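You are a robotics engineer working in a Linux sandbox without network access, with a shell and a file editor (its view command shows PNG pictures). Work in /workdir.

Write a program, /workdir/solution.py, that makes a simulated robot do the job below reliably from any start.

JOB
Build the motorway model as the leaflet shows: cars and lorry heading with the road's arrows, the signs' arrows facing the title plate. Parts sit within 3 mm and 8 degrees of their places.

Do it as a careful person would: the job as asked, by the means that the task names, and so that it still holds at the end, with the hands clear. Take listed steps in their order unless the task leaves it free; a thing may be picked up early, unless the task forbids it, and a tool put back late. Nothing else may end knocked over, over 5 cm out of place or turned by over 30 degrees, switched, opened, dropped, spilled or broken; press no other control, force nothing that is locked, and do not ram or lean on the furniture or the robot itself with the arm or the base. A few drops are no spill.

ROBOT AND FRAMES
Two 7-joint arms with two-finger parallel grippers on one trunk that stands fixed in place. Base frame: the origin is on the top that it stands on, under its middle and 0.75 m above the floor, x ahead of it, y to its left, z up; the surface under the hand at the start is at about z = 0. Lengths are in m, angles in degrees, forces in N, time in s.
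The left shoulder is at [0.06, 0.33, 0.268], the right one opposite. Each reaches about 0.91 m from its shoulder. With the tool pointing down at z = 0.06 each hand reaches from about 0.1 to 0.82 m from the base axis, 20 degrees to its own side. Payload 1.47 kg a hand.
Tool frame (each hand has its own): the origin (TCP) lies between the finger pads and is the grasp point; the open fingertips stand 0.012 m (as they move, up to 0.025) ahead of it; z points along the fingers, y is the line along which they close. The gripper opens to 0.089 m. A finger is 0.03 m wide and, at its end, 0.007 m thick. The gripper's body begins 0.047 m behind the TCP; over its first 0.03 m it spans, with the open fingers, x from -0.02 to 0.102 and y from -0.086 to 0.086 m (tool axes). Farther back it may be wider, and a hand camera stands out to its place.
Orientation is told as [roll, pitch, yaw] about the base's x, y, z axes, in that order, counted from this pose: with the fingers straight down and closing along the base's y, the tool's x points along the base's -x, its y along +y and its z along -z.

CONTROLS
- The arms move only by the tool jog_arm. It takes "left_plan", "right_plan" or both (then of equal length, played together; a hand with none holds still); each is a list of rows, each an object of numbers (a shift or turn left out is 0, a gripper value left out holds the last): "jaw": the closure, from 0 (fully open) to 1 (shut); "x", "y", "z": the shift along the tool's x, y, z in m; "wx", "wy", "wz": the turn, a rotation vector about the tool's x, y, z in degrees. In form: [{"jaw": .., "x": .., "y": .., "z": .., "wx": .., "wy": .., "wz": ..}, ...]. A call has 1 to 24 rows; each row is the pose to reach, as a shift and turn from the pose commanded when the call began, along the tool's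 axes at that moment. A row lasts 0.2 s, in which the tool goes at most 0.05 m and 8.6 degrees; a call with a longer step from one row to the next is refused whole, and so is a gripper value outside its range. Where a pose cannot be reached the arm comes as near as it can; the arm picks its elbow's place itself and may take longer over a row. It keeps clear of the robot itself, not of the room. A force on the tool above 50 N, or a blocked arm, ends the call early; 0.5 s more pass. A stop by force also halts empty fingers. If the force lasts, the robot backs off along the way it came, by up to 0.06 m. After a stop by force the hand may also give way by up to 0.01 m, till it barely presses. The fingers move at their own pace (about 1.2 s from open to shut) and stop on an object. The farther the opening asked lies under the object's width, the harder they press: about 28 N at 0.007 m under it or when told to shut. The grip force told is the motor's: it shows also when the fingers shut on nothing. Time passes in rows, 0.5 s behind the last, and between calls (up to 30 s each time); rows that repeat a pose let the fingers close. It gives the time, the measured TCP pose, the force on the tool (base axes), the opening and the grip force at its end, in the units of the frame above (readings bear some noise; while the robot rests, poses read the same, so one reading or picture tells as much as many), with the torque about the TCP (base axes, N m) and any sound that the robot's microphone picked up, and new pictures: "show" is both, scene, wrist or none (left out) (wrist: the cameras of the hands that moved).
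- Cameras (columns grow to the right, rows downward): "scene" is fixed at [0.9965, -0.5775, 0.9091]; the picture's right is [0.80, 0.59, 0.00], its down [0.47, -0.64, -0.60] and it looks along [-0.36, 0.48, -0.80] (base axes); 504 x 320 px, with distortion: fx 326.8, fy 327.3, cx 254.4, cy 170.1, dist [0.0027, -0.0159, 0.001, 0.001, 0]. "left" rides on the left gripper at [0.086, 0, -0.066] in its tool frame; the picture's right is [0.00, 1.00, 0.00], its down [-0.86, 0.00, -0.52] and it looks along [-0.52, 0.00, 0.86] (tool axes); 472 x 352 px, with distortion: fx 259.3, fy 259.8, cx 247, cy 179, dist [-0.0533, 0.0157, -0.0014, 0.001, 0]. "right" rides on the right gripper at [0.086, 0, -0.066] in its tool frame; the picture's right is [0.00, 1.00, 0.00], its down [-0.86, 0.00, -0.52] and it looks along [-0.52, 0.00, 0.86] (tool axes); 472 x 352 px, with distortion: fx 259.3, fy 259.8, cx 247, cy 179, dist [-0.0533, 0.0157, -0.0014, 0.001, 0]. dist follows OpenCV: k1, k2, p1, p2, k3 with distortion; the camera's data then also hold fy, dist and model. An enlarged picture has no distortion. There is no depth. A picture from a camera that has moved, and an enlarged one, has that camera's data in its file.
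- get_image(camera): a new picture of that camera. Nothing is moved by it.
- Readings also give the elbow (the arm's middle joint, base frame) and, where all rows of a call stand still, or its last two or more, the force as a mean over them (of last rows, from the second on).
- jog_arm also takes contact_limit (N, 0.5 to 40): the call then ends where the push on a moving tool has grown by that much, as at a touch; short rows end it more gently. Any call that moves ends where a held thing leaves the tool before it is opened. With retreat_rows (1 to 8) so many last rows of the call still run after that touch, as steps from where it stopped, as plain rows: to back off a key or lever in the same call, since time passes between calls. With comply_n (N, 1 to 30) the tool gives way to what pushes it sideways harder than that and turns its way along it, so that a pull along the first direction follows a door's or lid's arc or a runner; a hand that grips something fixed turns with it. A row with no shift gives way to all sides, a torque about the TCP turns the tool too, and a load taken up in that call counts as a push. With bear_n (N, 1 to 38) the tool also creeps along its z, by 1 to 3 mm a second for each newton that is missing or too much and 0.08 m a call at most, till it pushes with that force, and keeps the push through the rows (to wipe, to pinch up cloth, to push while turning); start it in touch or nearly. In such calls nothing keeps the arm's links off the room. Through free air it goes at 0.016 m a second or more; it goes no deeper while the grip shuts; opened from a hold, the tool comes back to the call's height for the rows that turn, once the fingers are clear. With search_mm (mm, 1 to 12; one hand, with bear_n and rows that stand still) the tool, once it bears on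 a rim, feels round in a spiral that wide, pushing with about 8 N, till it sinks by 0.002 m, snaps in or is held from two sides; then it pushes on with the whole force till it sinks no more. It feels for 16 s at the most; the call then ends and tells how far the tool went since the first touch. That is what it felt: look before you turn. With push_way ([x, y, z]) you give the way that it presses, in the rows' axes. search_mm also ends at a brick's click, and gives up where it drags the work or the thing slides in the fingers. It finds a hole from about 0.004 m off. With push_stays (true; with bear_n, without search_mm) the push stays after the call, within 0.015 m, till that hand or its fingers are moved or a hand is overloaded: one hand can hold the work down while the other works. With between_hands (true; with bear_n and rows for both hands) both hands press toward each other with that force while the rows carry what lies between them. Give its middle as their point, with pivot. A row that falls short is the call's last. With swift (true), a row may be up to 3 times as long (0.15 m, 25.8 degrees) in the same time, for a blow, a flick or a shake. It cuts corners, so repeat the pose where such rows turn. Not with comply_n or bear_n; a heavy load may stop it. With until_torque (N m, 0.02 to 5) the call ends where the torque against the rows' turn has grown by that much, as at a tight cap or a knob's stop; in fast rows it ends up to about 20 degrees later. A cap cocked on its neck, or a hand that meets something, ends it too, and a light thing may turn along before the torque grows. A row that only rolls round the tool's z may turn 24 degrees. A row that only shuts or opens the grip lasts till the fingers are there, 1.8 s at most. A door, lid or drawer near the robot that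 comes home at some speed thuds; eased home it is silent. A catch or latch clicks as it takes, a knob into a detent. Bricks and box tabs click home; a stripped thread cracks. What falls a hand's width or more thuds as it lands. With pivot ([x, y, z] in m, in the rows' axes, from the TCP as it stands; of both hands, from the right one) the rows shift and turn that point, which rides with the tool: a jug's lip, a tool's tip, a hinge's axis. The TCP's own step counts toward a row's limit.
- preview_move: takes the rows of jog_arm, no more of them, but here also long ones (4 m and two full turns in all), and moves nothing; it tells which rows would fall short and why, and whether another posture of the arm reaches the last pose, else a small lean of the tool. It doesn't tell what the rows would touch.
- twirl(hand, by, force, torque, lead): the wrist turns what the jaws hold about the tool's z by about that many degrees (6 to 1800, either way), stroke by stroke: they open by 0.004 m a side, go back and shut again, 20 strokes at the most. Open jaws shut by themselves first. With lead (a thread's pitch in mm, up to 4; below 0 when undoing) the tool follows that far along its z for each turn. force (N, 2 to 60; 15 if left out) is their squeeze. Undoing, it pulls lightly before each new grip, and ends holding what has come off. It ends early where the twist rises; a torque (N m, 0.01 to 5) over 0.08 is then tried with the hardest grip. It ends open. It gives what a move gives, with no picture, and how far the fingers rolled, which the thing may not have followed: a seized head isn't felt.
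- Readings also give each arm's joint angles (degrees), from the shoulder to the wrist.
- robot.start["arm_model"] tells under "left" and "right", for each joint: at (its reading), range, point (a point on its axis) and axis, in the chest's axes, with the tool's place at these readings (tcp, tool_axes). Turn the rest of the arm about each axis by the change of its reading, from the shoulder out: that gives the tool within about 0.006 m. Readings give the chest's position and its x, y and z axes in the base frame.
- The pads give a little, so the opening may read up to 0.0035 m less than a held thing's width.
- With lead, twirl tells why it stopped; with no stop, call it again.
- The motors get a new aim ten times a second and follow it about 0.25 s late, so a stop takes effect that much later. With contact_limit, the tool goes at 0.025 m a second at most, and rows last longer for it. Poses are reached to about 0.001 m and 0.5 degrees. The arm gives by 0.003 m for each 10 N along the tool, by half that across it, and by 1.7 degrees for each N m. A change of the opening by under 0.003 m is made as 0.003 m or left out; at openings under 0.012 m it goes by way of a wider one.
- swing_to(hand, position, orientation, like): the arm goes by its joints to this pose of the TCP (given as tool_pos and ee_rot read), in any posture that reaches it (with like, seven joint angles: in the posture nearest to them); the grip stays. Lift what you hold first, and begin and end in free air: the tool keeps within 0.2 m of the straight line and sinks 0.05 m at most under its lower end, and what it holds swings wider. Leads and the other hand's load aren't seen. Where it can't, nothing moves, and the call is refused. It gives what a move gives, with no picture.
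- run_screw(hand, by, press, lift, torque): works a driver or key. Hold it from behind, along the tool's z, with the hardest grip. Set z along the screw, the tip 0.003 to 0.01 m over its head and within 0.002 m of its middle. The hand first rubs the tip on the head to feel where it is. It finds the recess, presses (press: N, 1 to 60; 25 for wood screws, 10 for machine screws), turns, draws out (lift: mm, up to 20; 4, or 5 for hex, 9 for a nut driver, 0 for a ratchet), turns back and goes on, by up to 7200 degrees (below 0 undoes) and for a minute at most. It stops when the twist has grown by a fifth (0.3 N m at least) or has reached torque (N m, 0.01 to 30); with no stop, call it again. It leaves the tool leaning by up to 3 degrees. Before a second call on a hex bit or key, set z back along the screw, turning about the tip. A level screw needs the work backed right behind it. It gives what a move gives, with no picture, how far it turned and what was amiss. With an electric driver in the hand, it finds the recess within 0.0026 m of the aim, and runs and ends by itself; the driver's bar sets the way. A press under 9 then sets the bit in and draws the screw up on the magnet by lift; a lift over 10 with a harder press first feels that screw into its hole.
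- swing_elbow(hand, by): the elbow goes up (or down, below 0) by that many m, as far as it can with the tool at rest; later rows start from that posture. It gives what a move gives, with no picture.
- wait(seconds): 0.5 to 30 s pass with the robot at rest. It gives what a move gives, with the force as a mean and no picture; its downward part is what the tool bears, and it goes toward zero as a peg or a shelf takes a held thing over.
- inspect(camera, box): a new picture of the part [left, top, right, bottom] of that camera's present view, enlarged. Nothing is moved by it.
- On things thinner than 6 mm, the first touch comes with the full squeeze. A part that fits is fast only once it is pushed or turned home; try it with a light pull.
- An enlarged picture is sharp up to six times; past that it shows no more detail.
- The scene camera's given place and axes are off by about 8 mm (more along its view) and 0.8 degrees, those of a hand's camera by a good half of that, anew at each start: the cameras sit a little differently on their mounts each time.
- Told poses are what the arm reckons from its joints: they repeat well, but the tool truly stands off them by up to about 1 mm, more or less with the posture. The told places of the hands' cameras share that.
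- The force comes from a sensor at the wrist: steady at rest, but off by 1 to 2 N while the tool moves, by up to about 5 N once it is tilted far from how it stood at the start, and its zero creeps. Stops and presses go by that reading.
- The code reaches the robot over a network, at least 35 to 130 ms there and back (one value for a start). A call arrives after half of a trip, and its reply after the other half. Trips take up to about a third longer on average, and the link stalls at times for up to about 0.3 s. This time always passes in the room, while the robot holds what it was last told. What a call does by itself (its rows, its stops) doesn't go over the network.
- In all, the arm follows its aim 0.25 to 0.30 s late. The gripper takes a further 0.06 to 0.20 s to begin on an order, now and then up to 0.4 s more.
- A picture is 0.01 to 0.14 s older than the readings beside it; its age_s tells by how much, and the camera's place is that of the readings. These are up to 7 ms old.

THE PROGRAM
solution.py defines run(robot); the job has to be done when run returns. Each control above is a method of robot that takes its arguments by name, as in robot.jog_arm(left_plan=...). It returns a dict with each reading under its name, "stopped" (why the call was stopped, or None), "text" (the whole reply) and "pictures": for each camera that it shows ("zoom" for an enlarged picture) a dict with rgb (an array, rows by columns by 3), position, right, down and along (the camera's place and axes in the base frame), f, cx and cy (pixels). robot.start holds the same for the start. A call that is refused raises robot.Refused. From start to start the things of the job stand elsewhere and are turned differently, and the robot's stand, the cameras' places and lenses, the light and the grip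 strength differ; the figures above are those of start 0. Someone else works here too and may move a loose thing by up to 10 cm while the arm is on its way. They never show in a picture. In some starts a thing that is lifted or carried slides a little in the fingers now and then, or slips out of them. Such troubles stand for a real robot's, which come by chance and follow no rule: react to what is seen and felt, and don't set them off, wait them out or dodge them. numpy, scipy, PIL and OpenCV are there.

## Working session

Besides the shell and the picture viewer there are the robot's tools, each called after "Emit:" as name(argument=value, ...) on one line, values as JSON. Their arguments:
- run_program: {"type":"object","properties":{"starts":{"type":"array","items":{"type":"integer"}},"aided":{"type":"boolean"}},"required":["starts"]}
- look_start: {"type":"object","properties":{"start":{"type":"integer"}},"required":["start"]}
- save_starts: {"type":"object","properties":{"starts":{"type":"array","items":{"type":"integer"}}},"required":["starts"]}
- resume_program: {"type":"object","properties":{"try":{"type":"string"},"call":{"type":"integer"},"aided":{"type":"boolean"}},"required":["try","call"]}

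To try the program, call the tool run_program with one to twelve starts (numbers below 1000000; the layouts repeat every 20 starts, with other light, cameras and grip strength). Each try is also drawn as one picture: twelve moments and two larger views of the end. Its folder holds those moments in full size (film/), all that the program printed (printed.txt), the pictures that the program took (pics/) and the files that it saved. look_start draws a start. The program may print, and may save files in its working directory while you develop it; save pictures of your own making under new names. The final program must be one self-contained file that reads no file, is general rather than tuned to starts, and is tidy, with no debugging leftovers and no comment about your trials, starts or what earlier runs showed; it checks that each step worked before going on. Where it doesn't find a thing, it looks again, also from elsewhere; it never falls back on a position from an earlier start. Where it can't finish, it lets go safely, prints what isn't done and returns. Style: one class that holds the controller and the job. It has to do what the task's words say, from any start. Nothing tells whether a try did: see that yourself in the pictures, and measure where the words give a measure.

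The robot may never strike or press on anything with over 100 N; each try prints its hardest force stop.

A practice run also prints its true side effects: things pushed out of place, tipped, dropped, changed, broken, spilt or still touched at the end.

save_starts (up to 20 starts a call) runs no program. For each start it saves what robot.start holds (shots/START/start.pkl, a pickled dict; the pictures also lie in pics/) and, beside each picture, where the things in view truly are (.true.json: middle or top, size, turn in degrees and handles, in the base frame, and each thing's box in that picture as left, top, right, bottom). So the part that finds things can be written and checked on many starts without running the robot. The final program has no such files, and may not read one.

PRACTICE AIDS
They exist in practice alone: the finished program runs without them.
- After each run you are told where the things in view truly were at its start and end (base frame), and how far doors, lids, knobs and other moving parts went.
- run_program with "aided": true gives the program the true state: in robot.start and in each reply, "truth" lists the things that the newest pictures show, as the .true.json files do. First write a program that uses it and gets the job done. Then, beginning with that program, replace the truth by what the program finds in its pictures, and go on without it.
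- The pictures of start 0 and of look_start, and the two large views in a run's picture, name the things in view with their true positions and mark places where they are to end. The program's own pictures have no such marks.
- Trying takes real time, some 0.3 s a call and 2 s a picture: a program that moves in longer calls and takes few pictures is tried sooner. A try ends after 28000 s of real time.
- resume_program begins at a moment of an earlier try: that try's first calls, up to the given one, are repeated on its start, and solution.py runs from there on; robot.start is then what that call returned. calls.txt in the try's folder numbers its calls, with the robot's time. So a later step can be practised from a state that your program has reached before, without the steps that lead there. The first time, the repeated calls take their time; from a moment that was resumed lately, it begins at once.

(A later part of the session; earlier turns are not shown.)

```bash
cd /workdir; sed -n 330,680p src/f_builder.py
```

```text
            if cost < best.cost:
                change = np.abs(up.joints - down.joints)
                middle = (up.joints + down.joints) / 2 + [0, lean, 0, -lean, 0, 0, 0]
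                count = 2 + 2 * int(change.max() / 0.35)
                way = np.r_[np.linspace(up.joints, middle, count), np.linspace(middle, down.joints, count)]
                tools = forward(arm, way)[0]
                share = self.room(arm, tools, way, boxes, 0.03)
                cost += 5 * shortfall(share.min()) + max(self.straying(tools, boxes).max() / 0.02 - 1, 0) ** 2
                if cost < best.cost and share.min() > min(0.45, share[0], share[-1]) - 0.05:
                    swings = 2 + 2 * int(change[0] / 2.6) if lean else 1 + int(change[0] / 1.3)
                    best = Record(cost=cost, up=up.tools, ways=np.array_split(way, swings), down=down.tools)
        return best

    def travel(self, arm, goal, onward=None):
        """Takes the tool to a pose, with the other arm out of the way. The arm takes the posture
        that suits the pose to which it is to go on."""
        for other in self.arms:
            if other is not arm:
                self.park(other)
        arm.parked = False
        self.move_to(arm, goal, onward)

    def move_to(self, arm, goal, onward=None):
        final, back = (goal, 0) if onward is None else (onward, DRAW_BACK)
        joints = reach(arm, goal[None], self.posture(arm, final[None], back)[0])[0][0]
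        route = self.route(arm, goal, joints)
        stopped = "no free way"
        if np.isfinite(route.cost):
            stopped = self.jog(arm, route.up) if len(route.up) else None
            if not stopped and len(route.up) and np.abs(arm.joints - route.ways[0][0]).max() > 0.4:
                return self.move_to(arm, goal, onward)
            for way in route.ways:
                stopped = stopped or self.swing(arm, way)
            if np.abs(arm.joints - route.ways[-1][-1]).max() > 0.8:
                stopped = stopped or "it took another posture"
            if len(route.down) and not stopped:
                stopped = self.descend(arm, [*route.down[-2::-1], goal], final)
        distance, angle = apart(arm.pose, goal)
        if stopped or distance > 0.008 or angle > 4:
            if arm.load:
                self.check_load(arm, self.picture(arm))
            arm.failures.append(final)
            raise InterruptedError(f"the {arm.name} arm did not get there: {stopped or 'it fell short'}")

    def descend(self, arm, poses, final):
        """Comes down through some poses: with care where other things may stand, and never again
        where one is met. Tells why the tool was stopped, if it was."""
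        if self.straying(np.array(poses[-1:]), gripper(arm.opening))[0] < 0.01:
            return self.jog(arm, poses)
        stopped = self.jog(arm, poses, contact_limit=9)
        if stopped:
            self.bumps += [arm.pose[:3, 3], final[:3, 3]]
            self.jog(arm, [shift(z=0.02) @ arm.pose])
        return stopped

    def park(self, arm):
        """Puts the hand high up on its own side."""
        if not arm.parked:
            outward = turn("z", np.array([50, 30, 10]) * np.sign(arm.points[0, 1]))[:, None]
            tools = frame(arm.points[0]) @ outward @ shift(0.3, 0, 0.16) @ turn("z", range(0, 360, 15))
            tools = tools.reshape(-1, 4, 4) @ DOWN
            best = tools[self.easiest([arm], tools, np.repeat([0, 0.7, 2], 24))[1]]
            self.move_to(arm, best)
            arm.parked = True

    # ------------------------------------------------------------ looking

    def picture(self, arm, zoom=1.0):
        """A view from the hand's camera, once the arm is at rest."""
        self.read(self.robot.wait(seconds=0.5))
        middle = np.array(self.robot.start["pictures"][arm.name]["rgb"].shape[1::-1]) / 2
        box = np.r_[middle - middle / zoom, middle + middle / zoom].tolist()
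        reply = (self.robot.inspect(camera=arm.name, box=box) if zoom > 1 else
                 self.robot.get_image(camera=arm.name))
        view = develop(reply["pictures"]["zoom" if zoom > 1 else arm.name], arm.cast)
        view.arm, view.tool, view.number = arm, arm.pose, self.pictures
        view.pose = arm.pose @ arm.mount @ arm.lens
        view.blockers = [(fingers(round(arm.opening / MM)), arm.pose)]
        if arm.load:
            view.blockers.append((arm.load.shape, arm.pose @ arm.held))
        for older in self.views:
            older.maps.clear()
        self.views, self.pictures = self.views[-39:] + [view], self.pictures + 1
        return view

    def staged(self, view, but=None):
        """The view with all that is known to stand in it, but one part."""
        return with_blockers(view, view.blockers + self.obstacles(but))

    def look(self, arms, tools, costs, zoom):
        """A view from the cheapest of some tool poses; each may have a zoom of its own."""
        arm, best = self.easiest(arms, tools, costs)
        self.travel(arm, tools[best])
        return self.picture(arm, np.broadcast_to(zoom, len(tools))[best])

    def look_at(self, part, normals):
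        """A close view of a part, as square as may be onto a face with one of these normals."""
        middle = middle_of(part.shape, part.pose)
        tools = viewpoints(middle, (0.2, 0.27, 0.34, 0.41), (10, 35, 50))
        sights = (tools @ shift(*CAMERA))[:, :3, 3] - middle
        facing, distances = (unit(sights) @ np.transpose(normals)).max(1), np.linalg.norm(sights, axis=1)
        clear = unblocked(middle + sights, middle, self.obstacles(part)) & (facing > 0.45)
        costs = np.where(clear, 4 * (1 - facing) + 5 * distances + self.likeness(tools) / 3, np.inf)
        return self.look(self.arms, tools, costs, np.maximum(distances / 0.15, 1.7))

    def likeness(self, tools):
        """A cost for seeing much the same as in the last few views."""
        cost = np.zeros(len(tools))
        for view in self.views[-3:]:
            distance, angle = apart(view.tool, tools)
            cost += 3 * np.maximum(1 - angle / 110, 0) * (distance < 0.4)
        return cost

    def get_bearings(self):
        """Finds the base, the mat and the leaflet, and how the cameras sit on the hands."""
        self.insist(self.scan_scene)
        self.insist(self.find_leaflet)
        for arm in sorted(self.arms, key=self.base_distance):
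            for _ in range(4 * SIGHTINGS):
                if arm.sightings < SIGHTINGS:
                    self.insist(self.sight_base, arm)
        found = best_fit(self.leaflet.shape, [self.leaflet.pose], self.views, (10, 10, 3),
                         (0.2, 0.2, 3), (6, 4, 2))
        self.leaflet.pose = levelled(self.leaflet.rest, found.pose)
        self.fit_mat([shift(x=x) for x in (0, 0.03, -0.03, 0.06, -0.06, 0.09, -0.09)])

    def base_distance(self, arm):
        return np.linalg.norm(arm.points[0] - self.base.pose[:3, 3])

    def scan_scene(self):
        """Rough places of the base and the mat from the scene camera."""
        reply = self.robot.get_image(camera="scene") if self.pictures else self.robot.start
        views, self.pictures = [develop(reply["pictures"]["scene"])], self.pictures + 1
        found = seek(self.base.shape, self.base.rest, 180, grid((0.52, 0, 0), (0.25, 0.6), 0.008), views, 0.008)
        if found.score < 0.25:
            raise InterruptedError("the scene camera does not show the base")
        self.base.pose = levelled(self.base.rest, found.pose)
        spots = grid(self.base.pose[:3, 3] * [1, 1, 0], (0.07, 0.15), 0.012)
        found = seek(self.mat.shape, turn("z", -20) @ self.mat.rest, 40, spots, views, 0.012)
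        self.mat.pose = levelled(self.mat.rest, found.pose)

    def fit_mat(self, shifts):
        """Finds the mat's edges in the hands' views, setting out from some shifts of its pose."""
        found = best_fit(self.mat.shape, self.mat.pose @ np.array(shifts),
                         [self.staged(view) for view in self.views], (30, 30, 1), (0.1, 0.1, 4),
                         (16, 10, 6, 3, 1.5))
        self.mat.pose = levelled(self.mat.rest, found.pose)

    def find_leaflet(self):
        """Looks back from high up for the leaflet, which stands behind the mat and faces it."""
        behind = (self.mat.pose @ shift(x=-0.3))[:3, 3] * [1, 1, 0]
        tools = viewpoints(behind + 0.13 * UP, 0.42, (20, 30, 40))
        backward = tools[:, :3, 0] @ self.mat.pose[:3, 0]
        view = self.look(self.arms, tools, self.likeness(tools) - 3 * backward ** 3, 1.0)
        found = seek(self.leaflet.shape, turn("z", heading(self.mat.pose) - 30) @ self.leaflet.rest, 60,
                     grid(behind, (0.12, 0.25), 0.01), [view], 0.01)
        if found.score < 0.25:
            raise InterruptedError("the leaflet is not to be seen")
        self.leaflet.pose, self.lowest = levelled(self.leaflet.rest, found.pose), OVER_PARTS

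    def sight_base(self, arm):
        """Finds the base in a new view, and learns from it how the camera sits and tints."""
        if not arm.load:
            self.open_to(arm, FULL_OPENING)
        middle = self.base.pose[:3, 3]
        tools = viewpoints(middle, (0.28, 0.38), (0, 15, 30, 45))
        costs = self.likeness(tools) + 10 * np.linalg.norm(tools[:, :3, 3] - middle, axis=1)
        view = self.look([arm], tools, costs, 1.0)
        views = [self.staged(view)]
        rough = seek(self.base.shape, self.base.rest, 180, grid(middle * [1, 1, 0], 0.13, 0.007), views, 0.007)
        along_road = rough.pose @ frame(grid(0, (0, 0.06), 0.007))
        rough = best_fit(self.base.shape, [self.base.pose, *along_road], views, 5, 1, (4, 3, 2, 1, 0.6))
        fits = [best_fit(self.base.pegged, [rough.pose @ way], views, 5, 1, (3, 2, 1, 0.5, 0.4))
                for way in turn("z", (0, 180))]
        if any(place.part for place in self.places):
            found = min(fits, key=lambda found: apart(self.base.pose, found.pose)[1])
        else:
            found = max(fits, key=lambda found: appraise(self.base.pegs, found.pose, views).edges)
        if found.support < 0.6:
            raise InterruptedError("the base is not to be seen")
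        self.calibrate(view, found)
        arm.cast += (road_cast(self.base.shape, found.pose, views[0]) - arm.cast) / arm.sightings

    def calibrate(self, view, found):
        """Updates the poses of the base and the lenses by a sighting, as a Kalman filter does. One
        that disagrees puts the base in doubt, and also a lens that is not yet well known."""
        lever = adjoint(inverse(found.pose) @ view.pose)
        slope = np.hstack([np.eye(6)] + [-lever * (arm is view.arm) for arm in self.arms])
        noise = np.linalg.inv(found.weights + np.eye(6)) + lever @ doubt(0.5, 0.05) @ lever.T
        error = offset(self.base.pose, found.pose)
        spread = slope @ self.covariance @ slope.T + noise
        if error @ np.linalg.solve(spread, error) > 60 or self.covariance[2, 2] > MM ** 2:
            self.set_base(levelled(self.base.rest, found.pose))
            self.covariance[:6], self.covariance[:, :6] = 0, 0
            self.covariance[:6, :6] = doubt((30, 30, 0.2), (0.02, 0.02, 5))
            if view.arm.sightings < SIGHTINGS:
                own = 6 + 6 * HANDS.index(view.arm.name)
                self.covariance[own:own + 6, own:own + 6] += doubt(6, 0.6)
                view.arm.sightings = 0
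            error, spread = offset(self.base.pose, found.pose), slope @ self.covariance @ slope.T + noise
        view.arm.sightings += 1
        gain = np.linalg.solve(spread, slope @ self.covariance).T
        self.covariance -= gain @ spread @ gain.T
        steps = (gain @ error).reshape(3, 6)
        self.set_base(nudged(self.base.pose, steps[0]))
        for arm, step in zip(self.arms, steps[1:]):
            arm.lens = nudged(arm.lens, step)
        for older in self.views:
            older.pose = older.tool @ older.arm.mount @ older.arm.lens

    # ------------------------------------------------------------ finding the parts

    def bench_spots(self, parts, step):
        """Points on the floor where some missing parts may be."""
        spots = carry(self.mat.pose, grid((-0.05, 0, 0), (0.3, 0.66), step))
        spots[:, 2] = self.floor(spots)
        likely = np.zeros(len(spots), bool)
        for part in parts:
            if part.last is None:
                likely |= (spots[:, 2] < BASE_TOP) | (part.searches > 3)
            else:
                distance = np.linalg.norm(spots[:, :2] - middle_of(part.shape, part.last)[:2], axis=1)
                likely |= distance < SEARCH_REACH[part.searches]
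        return spots[likely & (box_gap(carry(inverse(self.leaflet.pose), spots), LEAFLET_BULK) > 0)]

    def survey(self, spots):
        """New views that show each spot, and those near the mat twice, as far as the arms get them."""
        first, looks = self.pictures, np.zeros(len(spots), int)
        near = self.off_mat(spots) < 0.09
        earlier = np.array([view.tool for view in self.views])[:, None]
        for arm in sorted(self.arms, key=lambda arm: arm.parked):
            own = spots[:, 1] * arm.points[0, 1] >= 0
            if len(spots) < 200:
                own[:] = own.mean() >= 0.5
            if not own.any():
                continue
            self.open_to(arm, FULL_OPENING)
            targets = spots[own][np.unique(np.floor(spots[own] / 0.07), axis=0, return_index=True)[1]]
            tools = viewpoints(targets, 0.35, (0, 14, 28), 30)
            costs, joints = self.effort(arm, tools)
            tools, joints, costs = (values[np.isfinite(costs)] for values in (tools, joints, costs))
            costs += 2 * (np.linalg.norm(earlier[..., :3, :] - tools[:, :3], axis=(2, 3)) < 0.1).any(0)
            shown = in_survey_view(carry(inverse(tools @ arm.mount), spots))
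            while len(tools):
                gains = shown @ (own * ((looks == 0) * (1.5 + 1.5 * near) + (looks == 1) * near))
                best = np.argmax(gains / (2 + costs + 0.2 * np.abs(joints - arm.joints).max(1)))
                if gains[best] < min(30, 0.4 * own.sum()):
                    break
                if self.attempt(self.travel, arm, tools[best]):
                    looks += sees(self.staged(self.picture(arm, 1.3)), spots + 0.02 * UP, 20)[0]
                shown[apart(tools[best], tools)[0] < 0.05] = False
        return [view for view in self.views if view.number >= first]

    def find_missing(self, place):
        """Searches ever more widely for parts that are not on the map, longest for one that is
        needed for this place."""
        while True:
            lacking = all(part.name != place.name for part in self.loose())
            parts = [part for part in self.missing() if part.searches < (
                len(SEARCH_REACH) if lacking and part.name == place.name else 4)]
            if not parts:
                break
            views = self.survey(self.bench_spots(parts, 0.03))
            if all(part.last is None and part.pose is None for part in self.parts):
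                views = self.views
                self.fit_mat([shift(y=y) for y in (0, 0.04, -0.04, 0.08, -0.08)])
            if views:
                self.find(parts, views)
            for part in parts:
                part.searches += part.pose is None
                if part.searches == 4:
                    part.kind.mirages.clear()
        if lacking:
            raise RuntimeError(f"no {place.name} is to be found")

    def find(self, parts, views):
        """Puts those of the missing parts on the map that the views show. The white car, which
        looks like much else, is sought when the rest is known."""
        bare = [with_blockers(view, view.blockers + [(self.leaflet.shape, self.leaflet.pose)])
                for view in views]
        names = dict.fromkeys(part.name for part in parts)
        for last in (False, True):
            kinds = [[part for part in parts if part.name == name]
                     for name in names if (name == "white car") == last]
            finds = [(self.weigh(wanted[0], guess, bare), wanted)
                     for wanted in kinds for guess in self.guesses(wanted, bare)]
            finds.sort(key=lambda find: -find[0].score - 0.04 * find[0].pose[2, 2])
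            for found, wanted in finds:
                part = next((part for part in wanted if part.pose is None), None)
                if (part and found.score > FOUND - 0.03 * max(part.searches - 2, 0) and found.share > 0.4
                        and not any(clash(part.shape, found.pose, other.shape, other.pose)
                                    for other in self.standing())):
                    part.pose, part.sure, part.since = found.pose, False, views[0].number

    def weigh(self, part, guess, views):
        """The fit of a part near a guess. It scores less where it leans on the edges of the base or
        the mat, lies far from the mat, or has turned out to be a mirage before."""
        views = showing(part.shape, guess, views)
        found = self.refine(part, guess, views)
        if found.score > 0.2:
            background = [(self.base.pegged, self.base.pose), (self.mat.shape, self.mat.pose)]
            found.score = min(found.score, appraise(part.shape, found.pose, views, background).score + 0.04)
        middle = middle_of(part.shape, found.pose)
        found.score -= np.interp(self.off_mat(middle[None])[0], (0.06, 0.15), (0, 0.12))
        found.score -= 0.15 * sum(np.linalg.norm(spot - middle) < 0.012 for spot in part.kind.mirages)
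        return found

    def guesses(self, parts, views):
        """Poses at which the views may show some missing parts of one kind."""
        kind, spots = parts[0].kind, self.bench_spots(parts, SEARCH_STEP)
        for other in self.standing():
            spots = spots[box_gap(carry(inverse(other.pose), spots), other.shape.box) > 3 * MM]
        proposals = []
        for rest, sweep in zip(kind.rests, kind.sweeps):
            likely = sift(kind.shape, rest, spots, views, SEARCH_STEP)
            proposals += propose(kind.shape, rest, sweep, likely, views, SEARCH_STEP)
        return (likeliest(proposals, 12 + 6 * len(parts))
                + [part.last for part in parts if part.last is not None])

    def tipped(self, kind, pose):
        """Poses near a given one in which a part lies across the nearest edge of the mat."""
        edges = self.mat.pose @ turn("z", (0, 90, 180, 270))
        edges = edges @ frame(np.tile(self.mat.shape.size[:2] / 2, 2)[:, None] * [1, 0, 0])
        edge = edges[middle_of(kind.shape, inverse(edges) @ pose)[:, 0].argmax()]
        tips = edge @ turn("y", np.arange(0, 28, 0.25)) @ inverse(edge)
        flat, about = laid(kind, pose, MAT_TOP), frame(middle_of(kind.shape, pose))
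        poses = []
        for inward, angle in ((0, 0), (0.003, 0), (0, 7), (0, -7)):
            ways = tips @ frame(-inward * edge[:3, 0]) @ about @ turn("z", angle) @ inverse(about) @ flat
            poses.append(ways[np.abs(carry(ways, kind.shape.corners)[..., 2].min(1)).argmin()])
        return poses

    def refine(self, part, guess, views):
        """The best fit of a part near a guess; one in which it rests on its floor is preferred."""
        free = best_fit(part.shape, [guess], views, (4, 4, 1.5), (5, 5, 10), (3, 2, 1.2, 0.7, 0.5))
        if free.score < 0.15:
            return free
        ground = carry(free.pose, part.shape.corners)[:, None] + grid(0, 0.004, 0.004)
        levels = np.unique(self.floor(ground))[::-1]
        guesses = [laid(part.kind, free.pose, level) for level in levels]
        if len(levels) > 1 and levels[0] == MAT_TOP and free.score > 0.22:
            guesses += self.tipped(part.kind, free.pose)
        firmness = 0.3 if len(levels) == 1 and free.pose[2, 2] > 0.9 else 1.0
        rested = best_fit(part.shape, guesses, views, (4, 4, firmness), (firmness, firmness, 10),
                          (3, 1.8, 1, 0.6, 0.5))
        return rested if rested.score > free.score - 0.08 else free

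    def recheck(self, part, view):
        """Finds a loose part anew in a close view, and raises an error if it is not where it was."""
        found = self.weigh(part, part.pose, [self.staged(view, part)])
        before, sure = part.pose, part.sure
```

```bash
cd /workdir; sed -n 680,1009p src/f_builder.py; cat tail.py; cat t_load.py
```

```text
        before, sure = part.pose, part.sure
        if found.score > CERTAIN:
            part.pose = found.pose
        else:
            self.take_off_map(part)
            self.find([part], [view])
            if part.pose is None and found.score > FOUND:
                part.pose = found.pose
        if part.pose is None:
            part.kind.mirages.append(middle_of(part.shape, before))
            raise InterruptedError(f"the {part.name} is not to be seen where it was")
        distance, angle = apart(before @ part.kind.turns, part.pose)
        if distance.min() > 0.012 or angle.min() > 35:
            raise InterruptedError(f"the {part.name} does not lie as it did")
        part.pose, part.sure = part.pose @ inverse(part.kind.turns[angle.argmin()]), sure

    def review(self, view, but=None):
        """Doubts the parts that the view should show well and does not."""
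        for part in self.standing(but):
            if np.linalg.norm(middle_of(part.shape, part.pose) - view.pose[:3, 3]) < 0.36:
                views = [self.staged(view, part)]
                found = best_fit(part.shape, [part.pose], views, 2, 3, (2, 1, 0.6))
                gone = found.share > 0.75 and found.score < 0.17
                if part.place and (gone or mark_sighting(part.kind, found.pose, views) < 0):
                    part.sure = False
                elif gone:
                    print(f"A {part.name} has left its place.")
                    self.take_off_map(part)

    def identify(self, part):
        """Settles which way round a part lies, where its outline leaves that open. One that lies
        off the mat, among other things, has to be seen from two sides."""
        for looks_left in (4, 3, 2, 1, 0):
            recent = [view for view in self.views if view.number >= part.since]
            views = [self.staged(view, part) for view in showing(part.shape, part.pose, recent)]
            ways = [self.refine(part, part.pose @ way, views) for way in part.kind.alike]
            ways, normals = open_ways(part.kind, ways, views)
            if ways[0].share < (1.2 if self.off_mat(middle_of(part.shape, part.pose)[None]) > 0.03 else 0.3):
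                normals = normals or [UP]
            if not (normals and looks_left):
                break
            if self.attempt(self.look_at, part, normals):
                self.recheck(part, self.views[-1])
        part.pose, part.sure = ways[0].pose, True

    # ------------------------------------------------------------ planning

    def best_move(self, arm, part, goals, surcharges, limit=np.inf):
        """The cheapest way for an arm to bring a part to one of some poses, if it costs less
        than the limit."""
        best = Record(cost=limit, arm=None)
        holding = arm.load is part
        for grips in [arm.grips] if holding else grips_of(part.kind):
            boxes = gripper(grips.width, grips.opened, STAND_OFF)
            picks = grips.costs + (0 if holding else
                                   rough_cost(arm, part.shape, part.pose[None], grips, 40)[0] + arm.parked)
            puts = rough_cost(arm, part.shape, goals, grips, 30) + surcharges[:, None]
            rough = picks + puts.min(0)
            for batch in np.array_split(np.argsort(rough)[:1500], 15):
                batch = batch[rough[batch] < best.cost]
                if not len(batch):
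                    break
                cost, joints = np.zeros(1), arm.joints[None]
                if not holding:
                    cost, joints = self.hardship(arm, part.pose @ grips.poses[batch], boxes, 0.008, part, DRAW_BACK)
                totals = puts[:, batch] + picks[batch] + cost + 0.08 * np.abs(joints - arm.joints).max(1)
                pairs = np.argsort(totals, axis=None)[:200]
                goal, grip = np.unravel_index(pairs[totals.flat[pairs] < best.cost], totals.shape)
                if len(goal):
                    tools = goals[goal] @ grips.poses[batch[grip]]
                    cost, final = self.hardship(arm, tools, boxes, 0.008, part, DRAW_BACK)
                    cost += totals[goal, grip] + 0.08 * np.abs(final - joints[grip]).max(1)
                    k = cost.argmin()
                    if cost[k] < best.cost:
                        best = Record(cost=cost[k], arm=arm, part=part, goal=goals[goal[k]], place=None,
                                      grip=grips.poses[batch[grip[k]]], width=grips.width, opened=grips.opened)
        return best

    def plan(self, place):
        """The move of a part to its place; or to a better place to take it from; or of a part
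        that is in the way."""
        holder = self.holder()
        arms = [holder] if holder else self.arms
        parts = [holder.load] if holder else [part for part in self.loose() if part.name == place.name]
        best = Record(cost=np.inf, arm=None)
        for part, arm in product(parts, arms):
            if part.name == place.name and not (holder and holder.regrip):
                goals = self.base.pose @ place.pose @ part.kind.turns
                move = self.best_move(arm, part, goals, np.zeros(len(goals)), best.cost)
                if move.arm:
                    best, best.place = move, place
        for part in parts:
            if best.cost > 6 + 10 * part.stagings:
                move = self.plan_rest(arms, part, best.cost, 4 + 10 * part.stagings)
                best = move if move.arm else best
        if parts and not best.arm and not holder:
            for other in sorted(self.loose(), key=lambda other: apart(other.pose, parts[0].pose)[0]):
                if not best.arm and not other.stagings and apart(other.pose, parts[0].pose)[0] < 0.2:
                    best = self.plan_rest(arms, other)
        return best

    def free_spots(self, arm, part):
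        """The three best spots on the mat for an arm to put a part down, with their costs."""
        radius = np.linalg.norm(part.shape.size[:2]) / 2
        spots = carry(self.mat.pose, grid(0, self.mat.shape.size[:2] / 2 - min(radius + 0.01, 0.05), 0.02))
        gap = np.min([box_gap(carry(inverse(thing.pose), spots + 0.01 * UP), thing.shape.box)
                      for thing in (self.base, *self.standing(part))], axis=0)
        costs = np.where(gap > radius + 0.008, 3 * shortfall(gap / (radius + 0.045)), np.inf)
        for shoulder in (arm.points[0], min(self.arms, key=self.base_distance).points[0]):
            costs += ((np.linalg.norm((spots - shoulder)[:, :2], axis=1) - 0.48) / 0.2) ** 4
        for _ in range(3):
            best = costs.argmin()
            yield spots[best], costs[best]
            costs[np.linalg.norm(spots - spots[best], axis=1) < 0.06] = np.inf

    def plan_rest(self, arms, part, limit=np.inf, surcharge=0.0):
        """The cheapest move of a part to a free spot: upright, or else with its top towards the
        arm that is to take it next, and in any case not as it lies now."""
        rests = (turn("z", np.arange(0, 360, 30))[:, None] @ part.kind.stands).reshape(-1, 4, 4)
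        shoulder = min(self.arms, key=self.base_distance).points[0]
        best = Record(cost=limit, arm=None)
        for arm in arms:
            for spot, cost in self.free_spots(arm, part):
                goals, tops = frame(spot) @ rests, rests[:, :3, 2]
                worse = np.select([tops[:, 2] > 0.99, tops[:, 2] > 0.5, tops[:, 2] < -0.5], [0, 2, 40],
                                  14 - 3 * tops @ unit((shoulder - spot) * [1, 1, 0]))
                if part.pose is not None:
                    worse += 30 * ((apart(part.pose, goals)[0] < 0.1) & (tops @ part.pose[:3, 2] > 0.8))
                    worse += 8 * part.stagings * (tops[:, 2] < min(part.pose[2, 2] + 0.3, 0.5))
                move = self.best_move(arm, part, goals, worse + cost + surcharge, best.cost)
                best = move if move.arm else best
        return best

    # ------------------------------------------------------------ handling

    def pick(self, move):
        arm, part = move.arm, move.part
        self.open_to(arm, move.opened)
        self.travel(arm, part.pose @ stand_off(part.shape, move.grip), part.pose @ move.grip)
        view = self.picture(arm, 1.25)
        self.recheck(part, view)
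        self.review(view, part)
        above, tool = part.pose @ stand_off(part.shape, move.grip), part.pose @ move.grip
        boxes = gripper(move.width, move.opened, STAND_OFF)
        if self.hardship(arm, tool[None], boxes, 0.008, part, near=arm.joints)[0][0] > move.cost + 4:
            arm.failures.append(tool)
            raise InterruptedError(f"the {part.name} needs another grip")
        stopped = self.jog(arm, [above, tool], contact_limit=6)
        if stopped and apart(arm.pose, tool)[0] < 2.5 * MM:
            stopped = None
        if not stopped:
            self.read(self.play(arm, [{"jaw": 1.0}]))
        if stopped or not -4.5 * MM < arm.opening - move.width < 3 * MM:
            trouble = stopped or f"the fingers shut to {arm.opening / MM:.0f} mm"
            arm.failures.append(tool)
            if arm.opening < MM:
                part.kind.mirages.append(middle_of(part.shape, part.pose))
            self.open_to(arm, max(move.opened, arm.opening + 0.006 * (not stopped)))
            self.jog(arm, [above])
            self.recheck(part, self.picture(arm, 1.25))
            raise InterruptedError(f"no grip on the {part.name}: {trouble}")
        arm.load, arm.held, arm.regrip = part, inverse(move.grip), False
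        arm.grips = Record(width=move.width, opened=move.opened, poses=move.grip[None], costs=np.zeros(1))
        self.take_off_map(part)

    def check_load(self, arm, view):
        """Sees how the part sits in the fingers, and raises an error if it has left them. One that
        has slid far is to be set down and gripped anew."""
        part, views = arm.load, [with_blockers(view, view.blockers[:1])]
        found = best_fit(part.shape, [arm.pose @ arm.held], views, (1, 0.7, 0.7), (0.7, 1.2, 0.7),
                         (1.5, 1, 0.6, 0.4, 0.3), arm.pose)
        pads = shift(z=fingertip(arm.grips.width) - 0.008)
        slides = [shift(x, 0, z) @ pads @ turn("y", angle) @ inverse(pads)
                  for x, z, angle in product((0, 0.005, -0.005), (0, 0.005), (0, 10, -10))]
        slid = best_fit(part.shape, [arm.pose @ slide @ arm.held for slide in slides], views,
                        (4, 0.7, 4), (0.7, 8, 0.7), (2.5, 1.5, 1, 0.6, 0.4, 0.3), arm.pose)
        moved = np.abs(outline(part.shape, found.pose, views[0]).slope @ offset(found.pose, slid.pose))
        if slid.score > found.score + 0.13 and (found.score < FOUND or np.mean(moved > 1.5) > 0.1):
            found = slid
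        if arm.opening < arm.grips.width - 5 * MM or found.score < 0.2 and arm.opening < 5 * MM:
            arm.load, part.last = None, arm.pose @ arm.held
            raise InterruptedError(f"the {part.name} has slipped out of the fingers")
        far = np.greater(apart(arm.pose @ arm.held, found.pose), (0.009, 16)).any()
        arm.regrip |= (far or found.score < 0.2) and part.stagings < 3
        arm.held = inverse(arm.pose) @ found.pose
        arm.grips.poses = inverse(arm.held)[None]
        view.blockers[1:] = [(part.shape, found.pose)]

    def check_base(self, view):
        """The base's pose in a close view; if it has been moved, it is sought and an error raised."""
        shape, views, spreads = self.base.pegged, [self.staged(view)], (2.5, 1.5, 0.8, 0.5, 0.3)
        found = best_fit(shape, [self.base.pose], views, (2, 2, 0.6), (0.1, 0.1, 0.5), spreads)
        if found.support < 0.75:
            guesses = [found.pose, *(self.base.pose @ frame(grid(0, 0.01, 0.01)))]
            found = best_fit(shape, guesses, views, (10, 10, 0.6), (0.1, 0.1, 3), (7, 4, *spreads))
        if found.support < 0.55:
            self.sight_base(view.arm)
            raise InterruptedError("the base was not where it had been")
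        self.set_base(levelled(self.base.rest, found.pose))
        return found.pose

    def line_up(self, move):
        """Holds the part over the goal of a move; returns the tool's pose for it to be there."""
        arm, part, goal = move.arm, move.part, move.goal
        above, on_base = shift(z=part.kind.peg_height + HOVER), inverse(self.base.pose) @ goal
        tool = goal @ inverse(arm.held)
        if np.greater(apart(arm.pose, above @ tool), (0.02, 10)).any():
            self.travel(arm, above @ tool, tool)
        for _ in range(3):
            view = self.picture(arm)
            self.check_load(arm, view)
            if move.place and arm.regrip:
                raise InterruptedError(f"the {part.name} does not sit in the fingers as it should")
            if move.place:
                goal = self.check_base(view) @ on_base
                move.goal = self.base.pose @ on_base
            tool = goal @ inverse(arm.held)
            if np.less(apart(arm.pose, above @ tool), (0.004, 3)).all():
                break
            boxes = gripper(arm.grips.width, arm.grips.opened, STAND_OFF)
            if np.isinf(self.hardship(arm, tool[None], boxes, 0.008, part, near=arm.joints)[0][0]):
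                raise InterruptedError(f"the {part.name} has slid too far in the fingers")
            self.jog(arm, [above @ tool])
        return tool

    def lower(self, arm, tool, height):
        """Brings the tool down on a pose, gently from a height on, till it touches; tells how far
        above the pose that is."""
        self.jog(arm, [shift(z=height) @ tool])
        self.jog(arm, [shift(z=-2 * MM) @ tool], 1.5 * MM, contact_limit=5)
        return arm.pose[2, 3] - tool[2, 3]

    def let_go(self, arm):
        """Opens the fingers and draws the hand back; returns a view of the part."""
        part = arm.load
        self.open_to(arm, arm.grips.opened)
        part.pose, part.since, arm.load = arm.pose @ arm.held, self.pictures, None
        self.jog(arm, [part.pose @ stand_off(part.shape, inverse(arm.held))])
        return self.picture(arm, 1.25)

    def put_in_place(self, move):
        """Puts the held part on its peg and presses it home. As feeling round for the peg may drag
        the base, that is kept for later attempts. A part that touches too early has slid along
        the camera's line of sight, which no picture shows."""
        arm, part, peg = move.arm, move.part, move.part.kind.peg_height
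        for search in ({}, {"search_mm": 3}, {"search_mm": 5}) if part.stagings else ({}, {}, {}):
            tool = self.line_up(move)
            height = self.lower(arm, tool, peg + HOVER)
            if 1.5 * MM < height < peg + 2 * MM:
                down = (-UP @ arm.pose[:3, :3]).tolist()
                self.read(self.play(arm, [{}] * 10, bear_n=PRESS, push_way=down, **search))
                arm.aim, height = arm.pose, arm.pose[2, 3] - tool[2, 3]
            if height < 5.5 * MM:
                break
            sight = tool[:3, :3] @ (middle_of(part.shape, arm.held) - CAMERA)
            slide = frame(sight / min(sight[2], -0.05) * -max(height - peg, 0))
            arm.held = inverse(tool) @ slide @ tool @ arm.held
            self.jog(arm, [shift(z=max(height, peg) + HOVER) @ tool])
        else:
            arm.regrip = True
            raise InterruptedError(f"the {part.name} does not go onto its peg")
        view = self.let_go(arm)
        part.pose, part.place, part.sure, move.place.part = move.goal, move.place, False, part
        part.sure = self.sits(part, view)
        self.review(view, part)

    def put_down(self, move):
        """Sets the held part down on the mat, where it is to be gripped anew."""
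        arm, part = move.arm, move.part
        self.lower(arm, self.line_up(move), HOVER)
        part.stagings, part.sure = part.stagings + 1, part.sure and not arm.regrip
        view = self.let_go(arm)
        if 0.5 < move.goal[2, 2] < 0.99:
            part.pose, part.sure = laid(part.kind, move.goal, MAT_TOP), False
        self.recheck(part, view)
        self.review(view, part)

    def put_aside(self, arm):
        """Sets the held part down on a free spot, just as it hangs."""
        part, (spot, _) = arm.load, next(self.free_spots(arm, arm.load))
        turned = turn("z", np.arange(0, 360, 15)) @ frame(axes=(arm.pose @ arm.held)[:3, :3])
        tools = np.array([frame(spot) @ resting(part.shape, way) for way in turned]) @ inverse(arm.held)
        high = shift(z=OVER_PARTS + 0.02) @ tools
        best = self.easiest([arm], high, np.zeros(len(high)))[1]
        self.travel(arm, high[best], tools[best])
        self.lower(arm, tools[best], HOVER)
        self.let_go(arm)
        self.take_off_map(part)

    # ------------------------------------------------------------ checking the model

    def sits(self, part, view):
        """Whether a close view shows a placed part down on its peg and the right way round."""
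        goal = self.check_base(view) @ inverse(self.base.pose) @ part.pose
        views = [self.staged(view, part)]
        home = best_fit(part.shape, [goal], views, 0.5, (0.4, 0.4, 2), (1.5, 1, 0.6, 0.4))
        others = [shift(z=part.kind.peg_height) @ goal, *(goal @ turn("z", (0, 180)))]
        other = best_fit(part.shape, others, views, 3, 4, (3, 2, 1.2, 0.7, 0.4))
        best = other if other.score > home.score + 0.08 else home
        distance, angle = apart(goal @ part.kind.turns, best.pose)
        return (best.score > FOUND - 0.06 and distance.min() < 2.8 * MM and angle.min() < 7
                and mark_sighting(part.kind, best.pose, views) >= 0)

    def check_seat(self, part):
        """Looks again at a placed part that is in doubt. If it does not sit, it counts as loose;
        one that carries others has to sit."""
        carries = any(other.place and other.pose[2, 3] > part.pose[2, 3] + MM
                      and overlap(part.shape, part.pose, other.shape, other.pose) > 0
                      for other in self.standing(part))
        front = part.kind.mark and part.pose[:3, :3] @ part.kind.mark.normal
        sides = turn("z", range(0, 360, 45))[:, :3, 0]
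        part.sure = True
        normals = [front] if part.kind.mark and front[2] > -0.5 else sides
        if not (carries or any(self.sits(part, self.look_at(part, normals)) for _ in range(2))):
            print(f"The {part.name} does not sit in its place.")
            part.place.part, part.place, part.sure, part.since = None, None, False, self.pictures - 2
            self.recheck(part, self.views[-1])

    def look_model_over(self):
        """Sees from both ends of the road that every part is still in its place."""
        for side, target in ((1, (0, 0, 0.03)), (-1, (0, 0.05, 0.07))):
            tools = viewpoints(carry(self.base.pose, np.array([target])), 0.28, (30, 45, 55))
            eyes = (inverse(self.base.pose) @ tools @ shift(*CAMERA))[:, :3, 3]
            view = self.look(self.arms, tools, -15 * side * eyes[:, 1], 1.15)
            self.check_base(view)
            self.review(view)


def run(robot):
    Builder(robot).run()


import time, pickle, os, sys
def _pp(T): return '(%.1f %.1f %.1f | %.1f %.1f %.1f)'%(*(T[:3,3]*1e3),*Rotation.from_matrix(T[:3,:3]).as_euler('xyz',degrees=True))
def _st(o): return '(%.1f %.1f %.1f | %.1f %.1f %.1f)'%(*(o[:3]*1e3),*np.degrees(o[3:]))
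_best=best_fit; _last=[]
def best_fit(*a,**k):
    r=_best(*a,**k); _last.append(r); del _last[:-40]; return r
class Logged(Builder):
    save=False
    def read(s,reply):
        s.t=reply['t']; s.reply=reply; return super().read(reply)
    def calibrate(s,view,found):
        super().calibrate(view,found); print(' cal',view.arm.name,'sup %.2f'%found.support,_pp(s.base.pose),_pp(view.arm.lens))
    def find_leaflet(s):
        super().find_leaflet(); print(' leaf %.2f'%_last[-1].score,_pp(s.leaflet.pose),'mat',_pp(s.mat.pose))
    def find(s,parts,views):
        t=time.time(); super().find(parts,views)
        print(' find %d views %.0fs:'%(len(views),time.time()-t),', '.join(p.name+(' -' if p.pose is None else ' %d,%d,%d/%d'%(*(middle_of(p.shape,p.pose)[:2]*1e3),heading(p.pose),np.degrees(np.arccos(min(p.pose[2,2],1))))) for p in parts))
    def identify(s,part):
        n=s.pictures; super().identify(part); print(' ident',part.name,s.pictures-n,'looks',_pp(part.pose))
    def plan(s,place):
        t=time.time(); m=super().plan(place)
        if not m.arm: return m
        tilt=lambda T:np.degrees(np.arccos(min(-T[2,2],1)))
        print('t%d p%d plan %s %s cost %.1f w%d tilt %d>%d %s %.1fs'%(s.t,s.pictures,m.part.name,m.arm.name,m.cost,m.width*1e3,tilt(m.part.pose@m.grip) if m.part.pose is not None else -1,tilt(m.goal@m.grip),'' if m.place else 'STAGE '+_pp(m.goal),time.time()-t)); return m
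    def recheck(s,part,view):
        P=part.pose
        try: super().recheck(part,view)
        finally: print(' recheck p%d %.2f'%(view.number,s.refined.score),'-' if part.pose is None else _st(offset(P,part.pose)))
    def check_load(s,arm,view):
        H=arm.held
        try: super().check_load(arm,view)
        finally: print(' load w%.1f firm %.2f slid %.2f'%(arm.opening*1e3,_last[-2].score,_last[-1].score),_st(offset(H,arm.held)))
    def check_base(s,view):
        B=s.base.pose
        try: return super().check_base(view)
        finally: print(' base sup %.2f'%_last[-1].support,_st(offset(B,_last[-1].pose)))
    def sits(s,part,view):
        ok=super().sits(part,view); h,o=_last[-2:]; g=_last[-3].pose@inverse(s.base.pose)@part.pose
        print(' sits',part.name,ok,'home %.2f'%h.score,_st(offset(g,h.pose)),'other %.2f'%o.score,_st(offset(g,o.pose))); return ok
    def lower(s,arm,tool,height):
        z=super().lower(arm,tool,height); print(' lowered %.1f'%(z*1e3),np.round((arm.pose[:2,3]-tool[:2,3])*1e3,1)); s.tool=tool; return z
    def let_go(s,arm):
        print(' let go',np.round((arm.pose[:3,3]-s.tool[:3,3])*1e3,1)); return super().let_go(arm)
    def fit_mat(s,shifts):
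        super().fit_mat(shifts); print(' mat %.2f'%_last[-1].score,_pp(s.mat.pose),'leaf',_pp(s.leaflet.pose))
    def attempt(s,step,*a):
        def traced(*a):
            try: step(*a)
            except ValueError: import traceback; traceback.print_exc(file=sys.stdout); raise
        return super().attempt(traced,*a)
    def refine(s,part,guess,views):
        r=super().refine(part,guess,views); s.refined=r; return r
    def review(s,view,but=None):
        before=[p for p in s.standing() if p.place and p.sure]; super().review(view,but)
        for p in before:
            if not p.sure: print(' doubt',p.name,'in view',view.number)
_ways=open_ways
def open_ways(kind,fits,views):
    if len(fits)>1: print('  ways',' '.join('%.2f/up%d/m%.2f'%(f.score,round(f.pose[2,2]),mark_sighting(kind,f.pose,views)) for f in fits),[v.number for v in views])
    return _ways(kind,fits,views)
#--run
import re, traceback
class Spy:
    def __init__(s,robot):
        s.r=robot; s.start=robot.start; s.Refused=robot.Refused; s.n=0; s.f=open('dev_calls.txt','w'); s.b=None; s.truth={}; s.t0=time.time(); s.np=0
        os.makedirs('dev',exist_ok=True); pickle.dump(robot.start,open('dev/start.pkl','wb'))
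    def __getattr__(s,name):
        def call(**k):
            s.n+=1; t=time.time(); a={q:v for q,v in k.items() if not q.endswith('_plan')}; h=k.get('hand') or k.get('camera')
            for q in HANDS:
                if q+'_plan' in k: h=q; a['rows']=len(k[q+'_plan']); a['last']={x:round(y,4) for x,y in k[q+'_plan'][-1].items()}
            for q in ('position','orientation','like','push_way','box'):
                if q in a: a[q]=np.round(a[q],3).tolist()
            try: r=getattr(s.r,name)(**k)
            except s.Refused as e:
                print(s.n,name,a,'REFUSED',e,file=s.f,flush=True); print('  refused',name,e); raise
            h=h if h in HANDS else getattr(s,'h','left'); s.h=h
            if 't' not in r: print('%d r%.0f+%.1f'%(s.n,t-s.t0,time.time()-t),name,h,'picture',s.b and s.b.pictures,file=s.f,flush=True)
            else: print('%d t%.1f r%.0f+%.1f'%(s.n,r['t'],t-s.t0,time.time()-t),name,h,a,'->',r[h+'_tool_pos'],r[h+'_ee_rot'],'F',r[h+'_ft_force'],'M',r[h+'_moment'],'w',r[h+'_grip_width'],r[h+'_gripper_force'],'q',r[h+'_joint angles'],'STOP' if r['stopped'] else '',r['stopped'] or '',file=s.f,flush=True)
            extra=[l for l in r.get('text','').split('\n') if not re.match(r'(left_|right_|t:|chest|left joints allow|right joints allow|$)',l)]
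            if name not in('get_image','inspect') and extra: print('     TEXT',' | '.join(extra)[:700],file=s.f,flush=True)
            if r.get('stopped') or 'bear_n' in k: print('  #%d'%s.n,name,{q:v for q,v in a.items() if q in('bear_n','search_mm','contact_limit')},'z %.1f'%(r[h+'_tool_pos'][2]*1e3),'F',r[h+'_ft_force'],'stop:',r['stopped'])
            if r.get('pictures') and s.b:
                b=s.b; key,p=next(iter(r['pictures'].items()))
                pickle.dump(dict(call=s.n,cam=h,pic=dict(p,rgb=cv2.imencode('.png',p['rgb'])[1]),truth=r.get('truth'),base=b.base.pose,mat=b.mat.pose,leaflet=b.leaflet.pose,
                    arms={a.name:dict(lens=a.lens,mount=a.mount,pose=a.pose,opening=a.opening,load=next((i for i,q in enumerate(b.parts) if q is a.load),None),held=getattr(a,'held',None)) for a in b.arms},
                    parts=[(q.name,q.pose,bool(q.place)) for q in b.parts]),open('dev/%03d.pkl'%b.pictures,'wb'))
            return r
        return call
class Real(Logged):
    setbacks=0
    def extra(s,name,r):
        p=next(iter(r['pictures'].values())); s.robot.n+=1; print(s.robot.n,'extra',name,file=s.robot.f,flush=True)
        pickle.dump(dict(p,rgb=cv2.imencode('.png',p['rgb'])[1]),open('dev/%s%03d.pkl'%(name,s.pictures-1),'wb'))
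    def check_load(s,arm,view):
        if EXTRA:
            p=s.robot.start['pictures']['scene']; c=carry(inverse(camera_pose(p)),middle_of(arm.load.shape,arm.pose@arm.held)[None])[0]
            u=np.clip(c[:2]/c[2]*p['f']+[p['cx'],p['cy']],[43,28],[460,291])
            s.extra('s',s.robot.r.inspect(camera='scene',box=np.r_[u-[42,27],u+[42,27]].tolist()))
        super().check_load(arm,view)
    def pick(s,move):
        super().pick(move)
        if EXTRA: s.extra('g',s.robot.r.get_image(camera=move.arm.name))
    def attempt(s,step,*a):
        ok=super().attempt(step,*a); s.setbacks+=not ok
        if not getattr(s,'ending',0) and (s.setbacks>MAX_SETBACKS or time.time()-s.robot.t0>MAX_REAL): s.ending=1; raise RuntimeError('dev limit')
        return ok
    def work_on(s,place):
        print('-- call %d real %d'%(s.robot.n,time.time()-s.robot.t0)); super().work_on(place)
def run(robot):
    spy=Spy(robot); b=spy.b=Real(spy); k=int(re.search(r'start(\d+)',os.getcwd()).group(1))
    if k in ONLY: b.places=[p for i,p in enumerate(b.places) if i in ONLY[k]]
    b.run(); print('END t %.0f real %.0f pictures %d setbacks %d'%(b.t,time.time()-spy.t0,b.pictures,b.setbacks))
from dev import *
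import os
RUNS='011_start44 012_start22 013_start56 013_start55 014_start65 014_start41 014_start68 014_start30 012_start35 011_start40'.split()
def cases(R):
    prev=None; N=len(glob.glob(f'runs/{R}/dev/[0-9]*.pkl'))
    for n in range(1,N+1):
        if not os.path.exists(f'runs/{R}/dev/{n:03d}.pkl'): continue
        d=pickle.load(open(f'runs/{R}/dev/{n:03d}.pkl','rb')); a=d['arms'][d['cam']]
        if a['load'] is None: prev=None; continue
        first=prev is None
        if first: prev=a['held']
        if a['opening']>.001: yield n,first,prev
def new(S,P,tool,views,w):
    found=best_fit(S,[shift(z=-z)@P for z in (0,.003,.006)],views,(0.6,0.6,2),1,(1.5,1,.6,.4,.3))
    return found
if __name__=='__main__':
  for R in RUNS[int(sys.argv[1])::2]:
    out=[]
    for n,first,H in cases(R):
        v=rec(R,n); S,_,name=v.load; P=v.tool@H
        old=best_fit(S,[P],[v],(1,.7,.7),(.7,1.2,.7),(1.5,1,.6,.4,.3),v.tool)
        fs=[best_fit(S,[shift(z=-z)@P],[v],(0.6,0.6,2),1,(1.5,1,.6,.4,.3)) for z in (0,.003,.006)]
        f=max(fs,key=lambda g:g.score+.02*(g is fs[0]))
        dd=lambda g:(g.pose[:3,3]-P[:3,3])*1e3
        if abs(dd(f)[2])>1.5 or np.linalg.norm(dd(f)[:2])>1 or f.score<.42 or (R,n) in (('013_start56',87),('013_start56',94),('013_start55',94),('014_start65',72)):
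            print(R[4:],n,name,'first' if first else '     ','old %.2f'%old.score,dd(old).round(1),'new',' '.join('%.2f/%.1f/n%d'%(g.score,dd(g)[2],g.count) for g in fs),'lat %.1f'%np.linalg.norm(dd(f)[:2]),flush=True)
```

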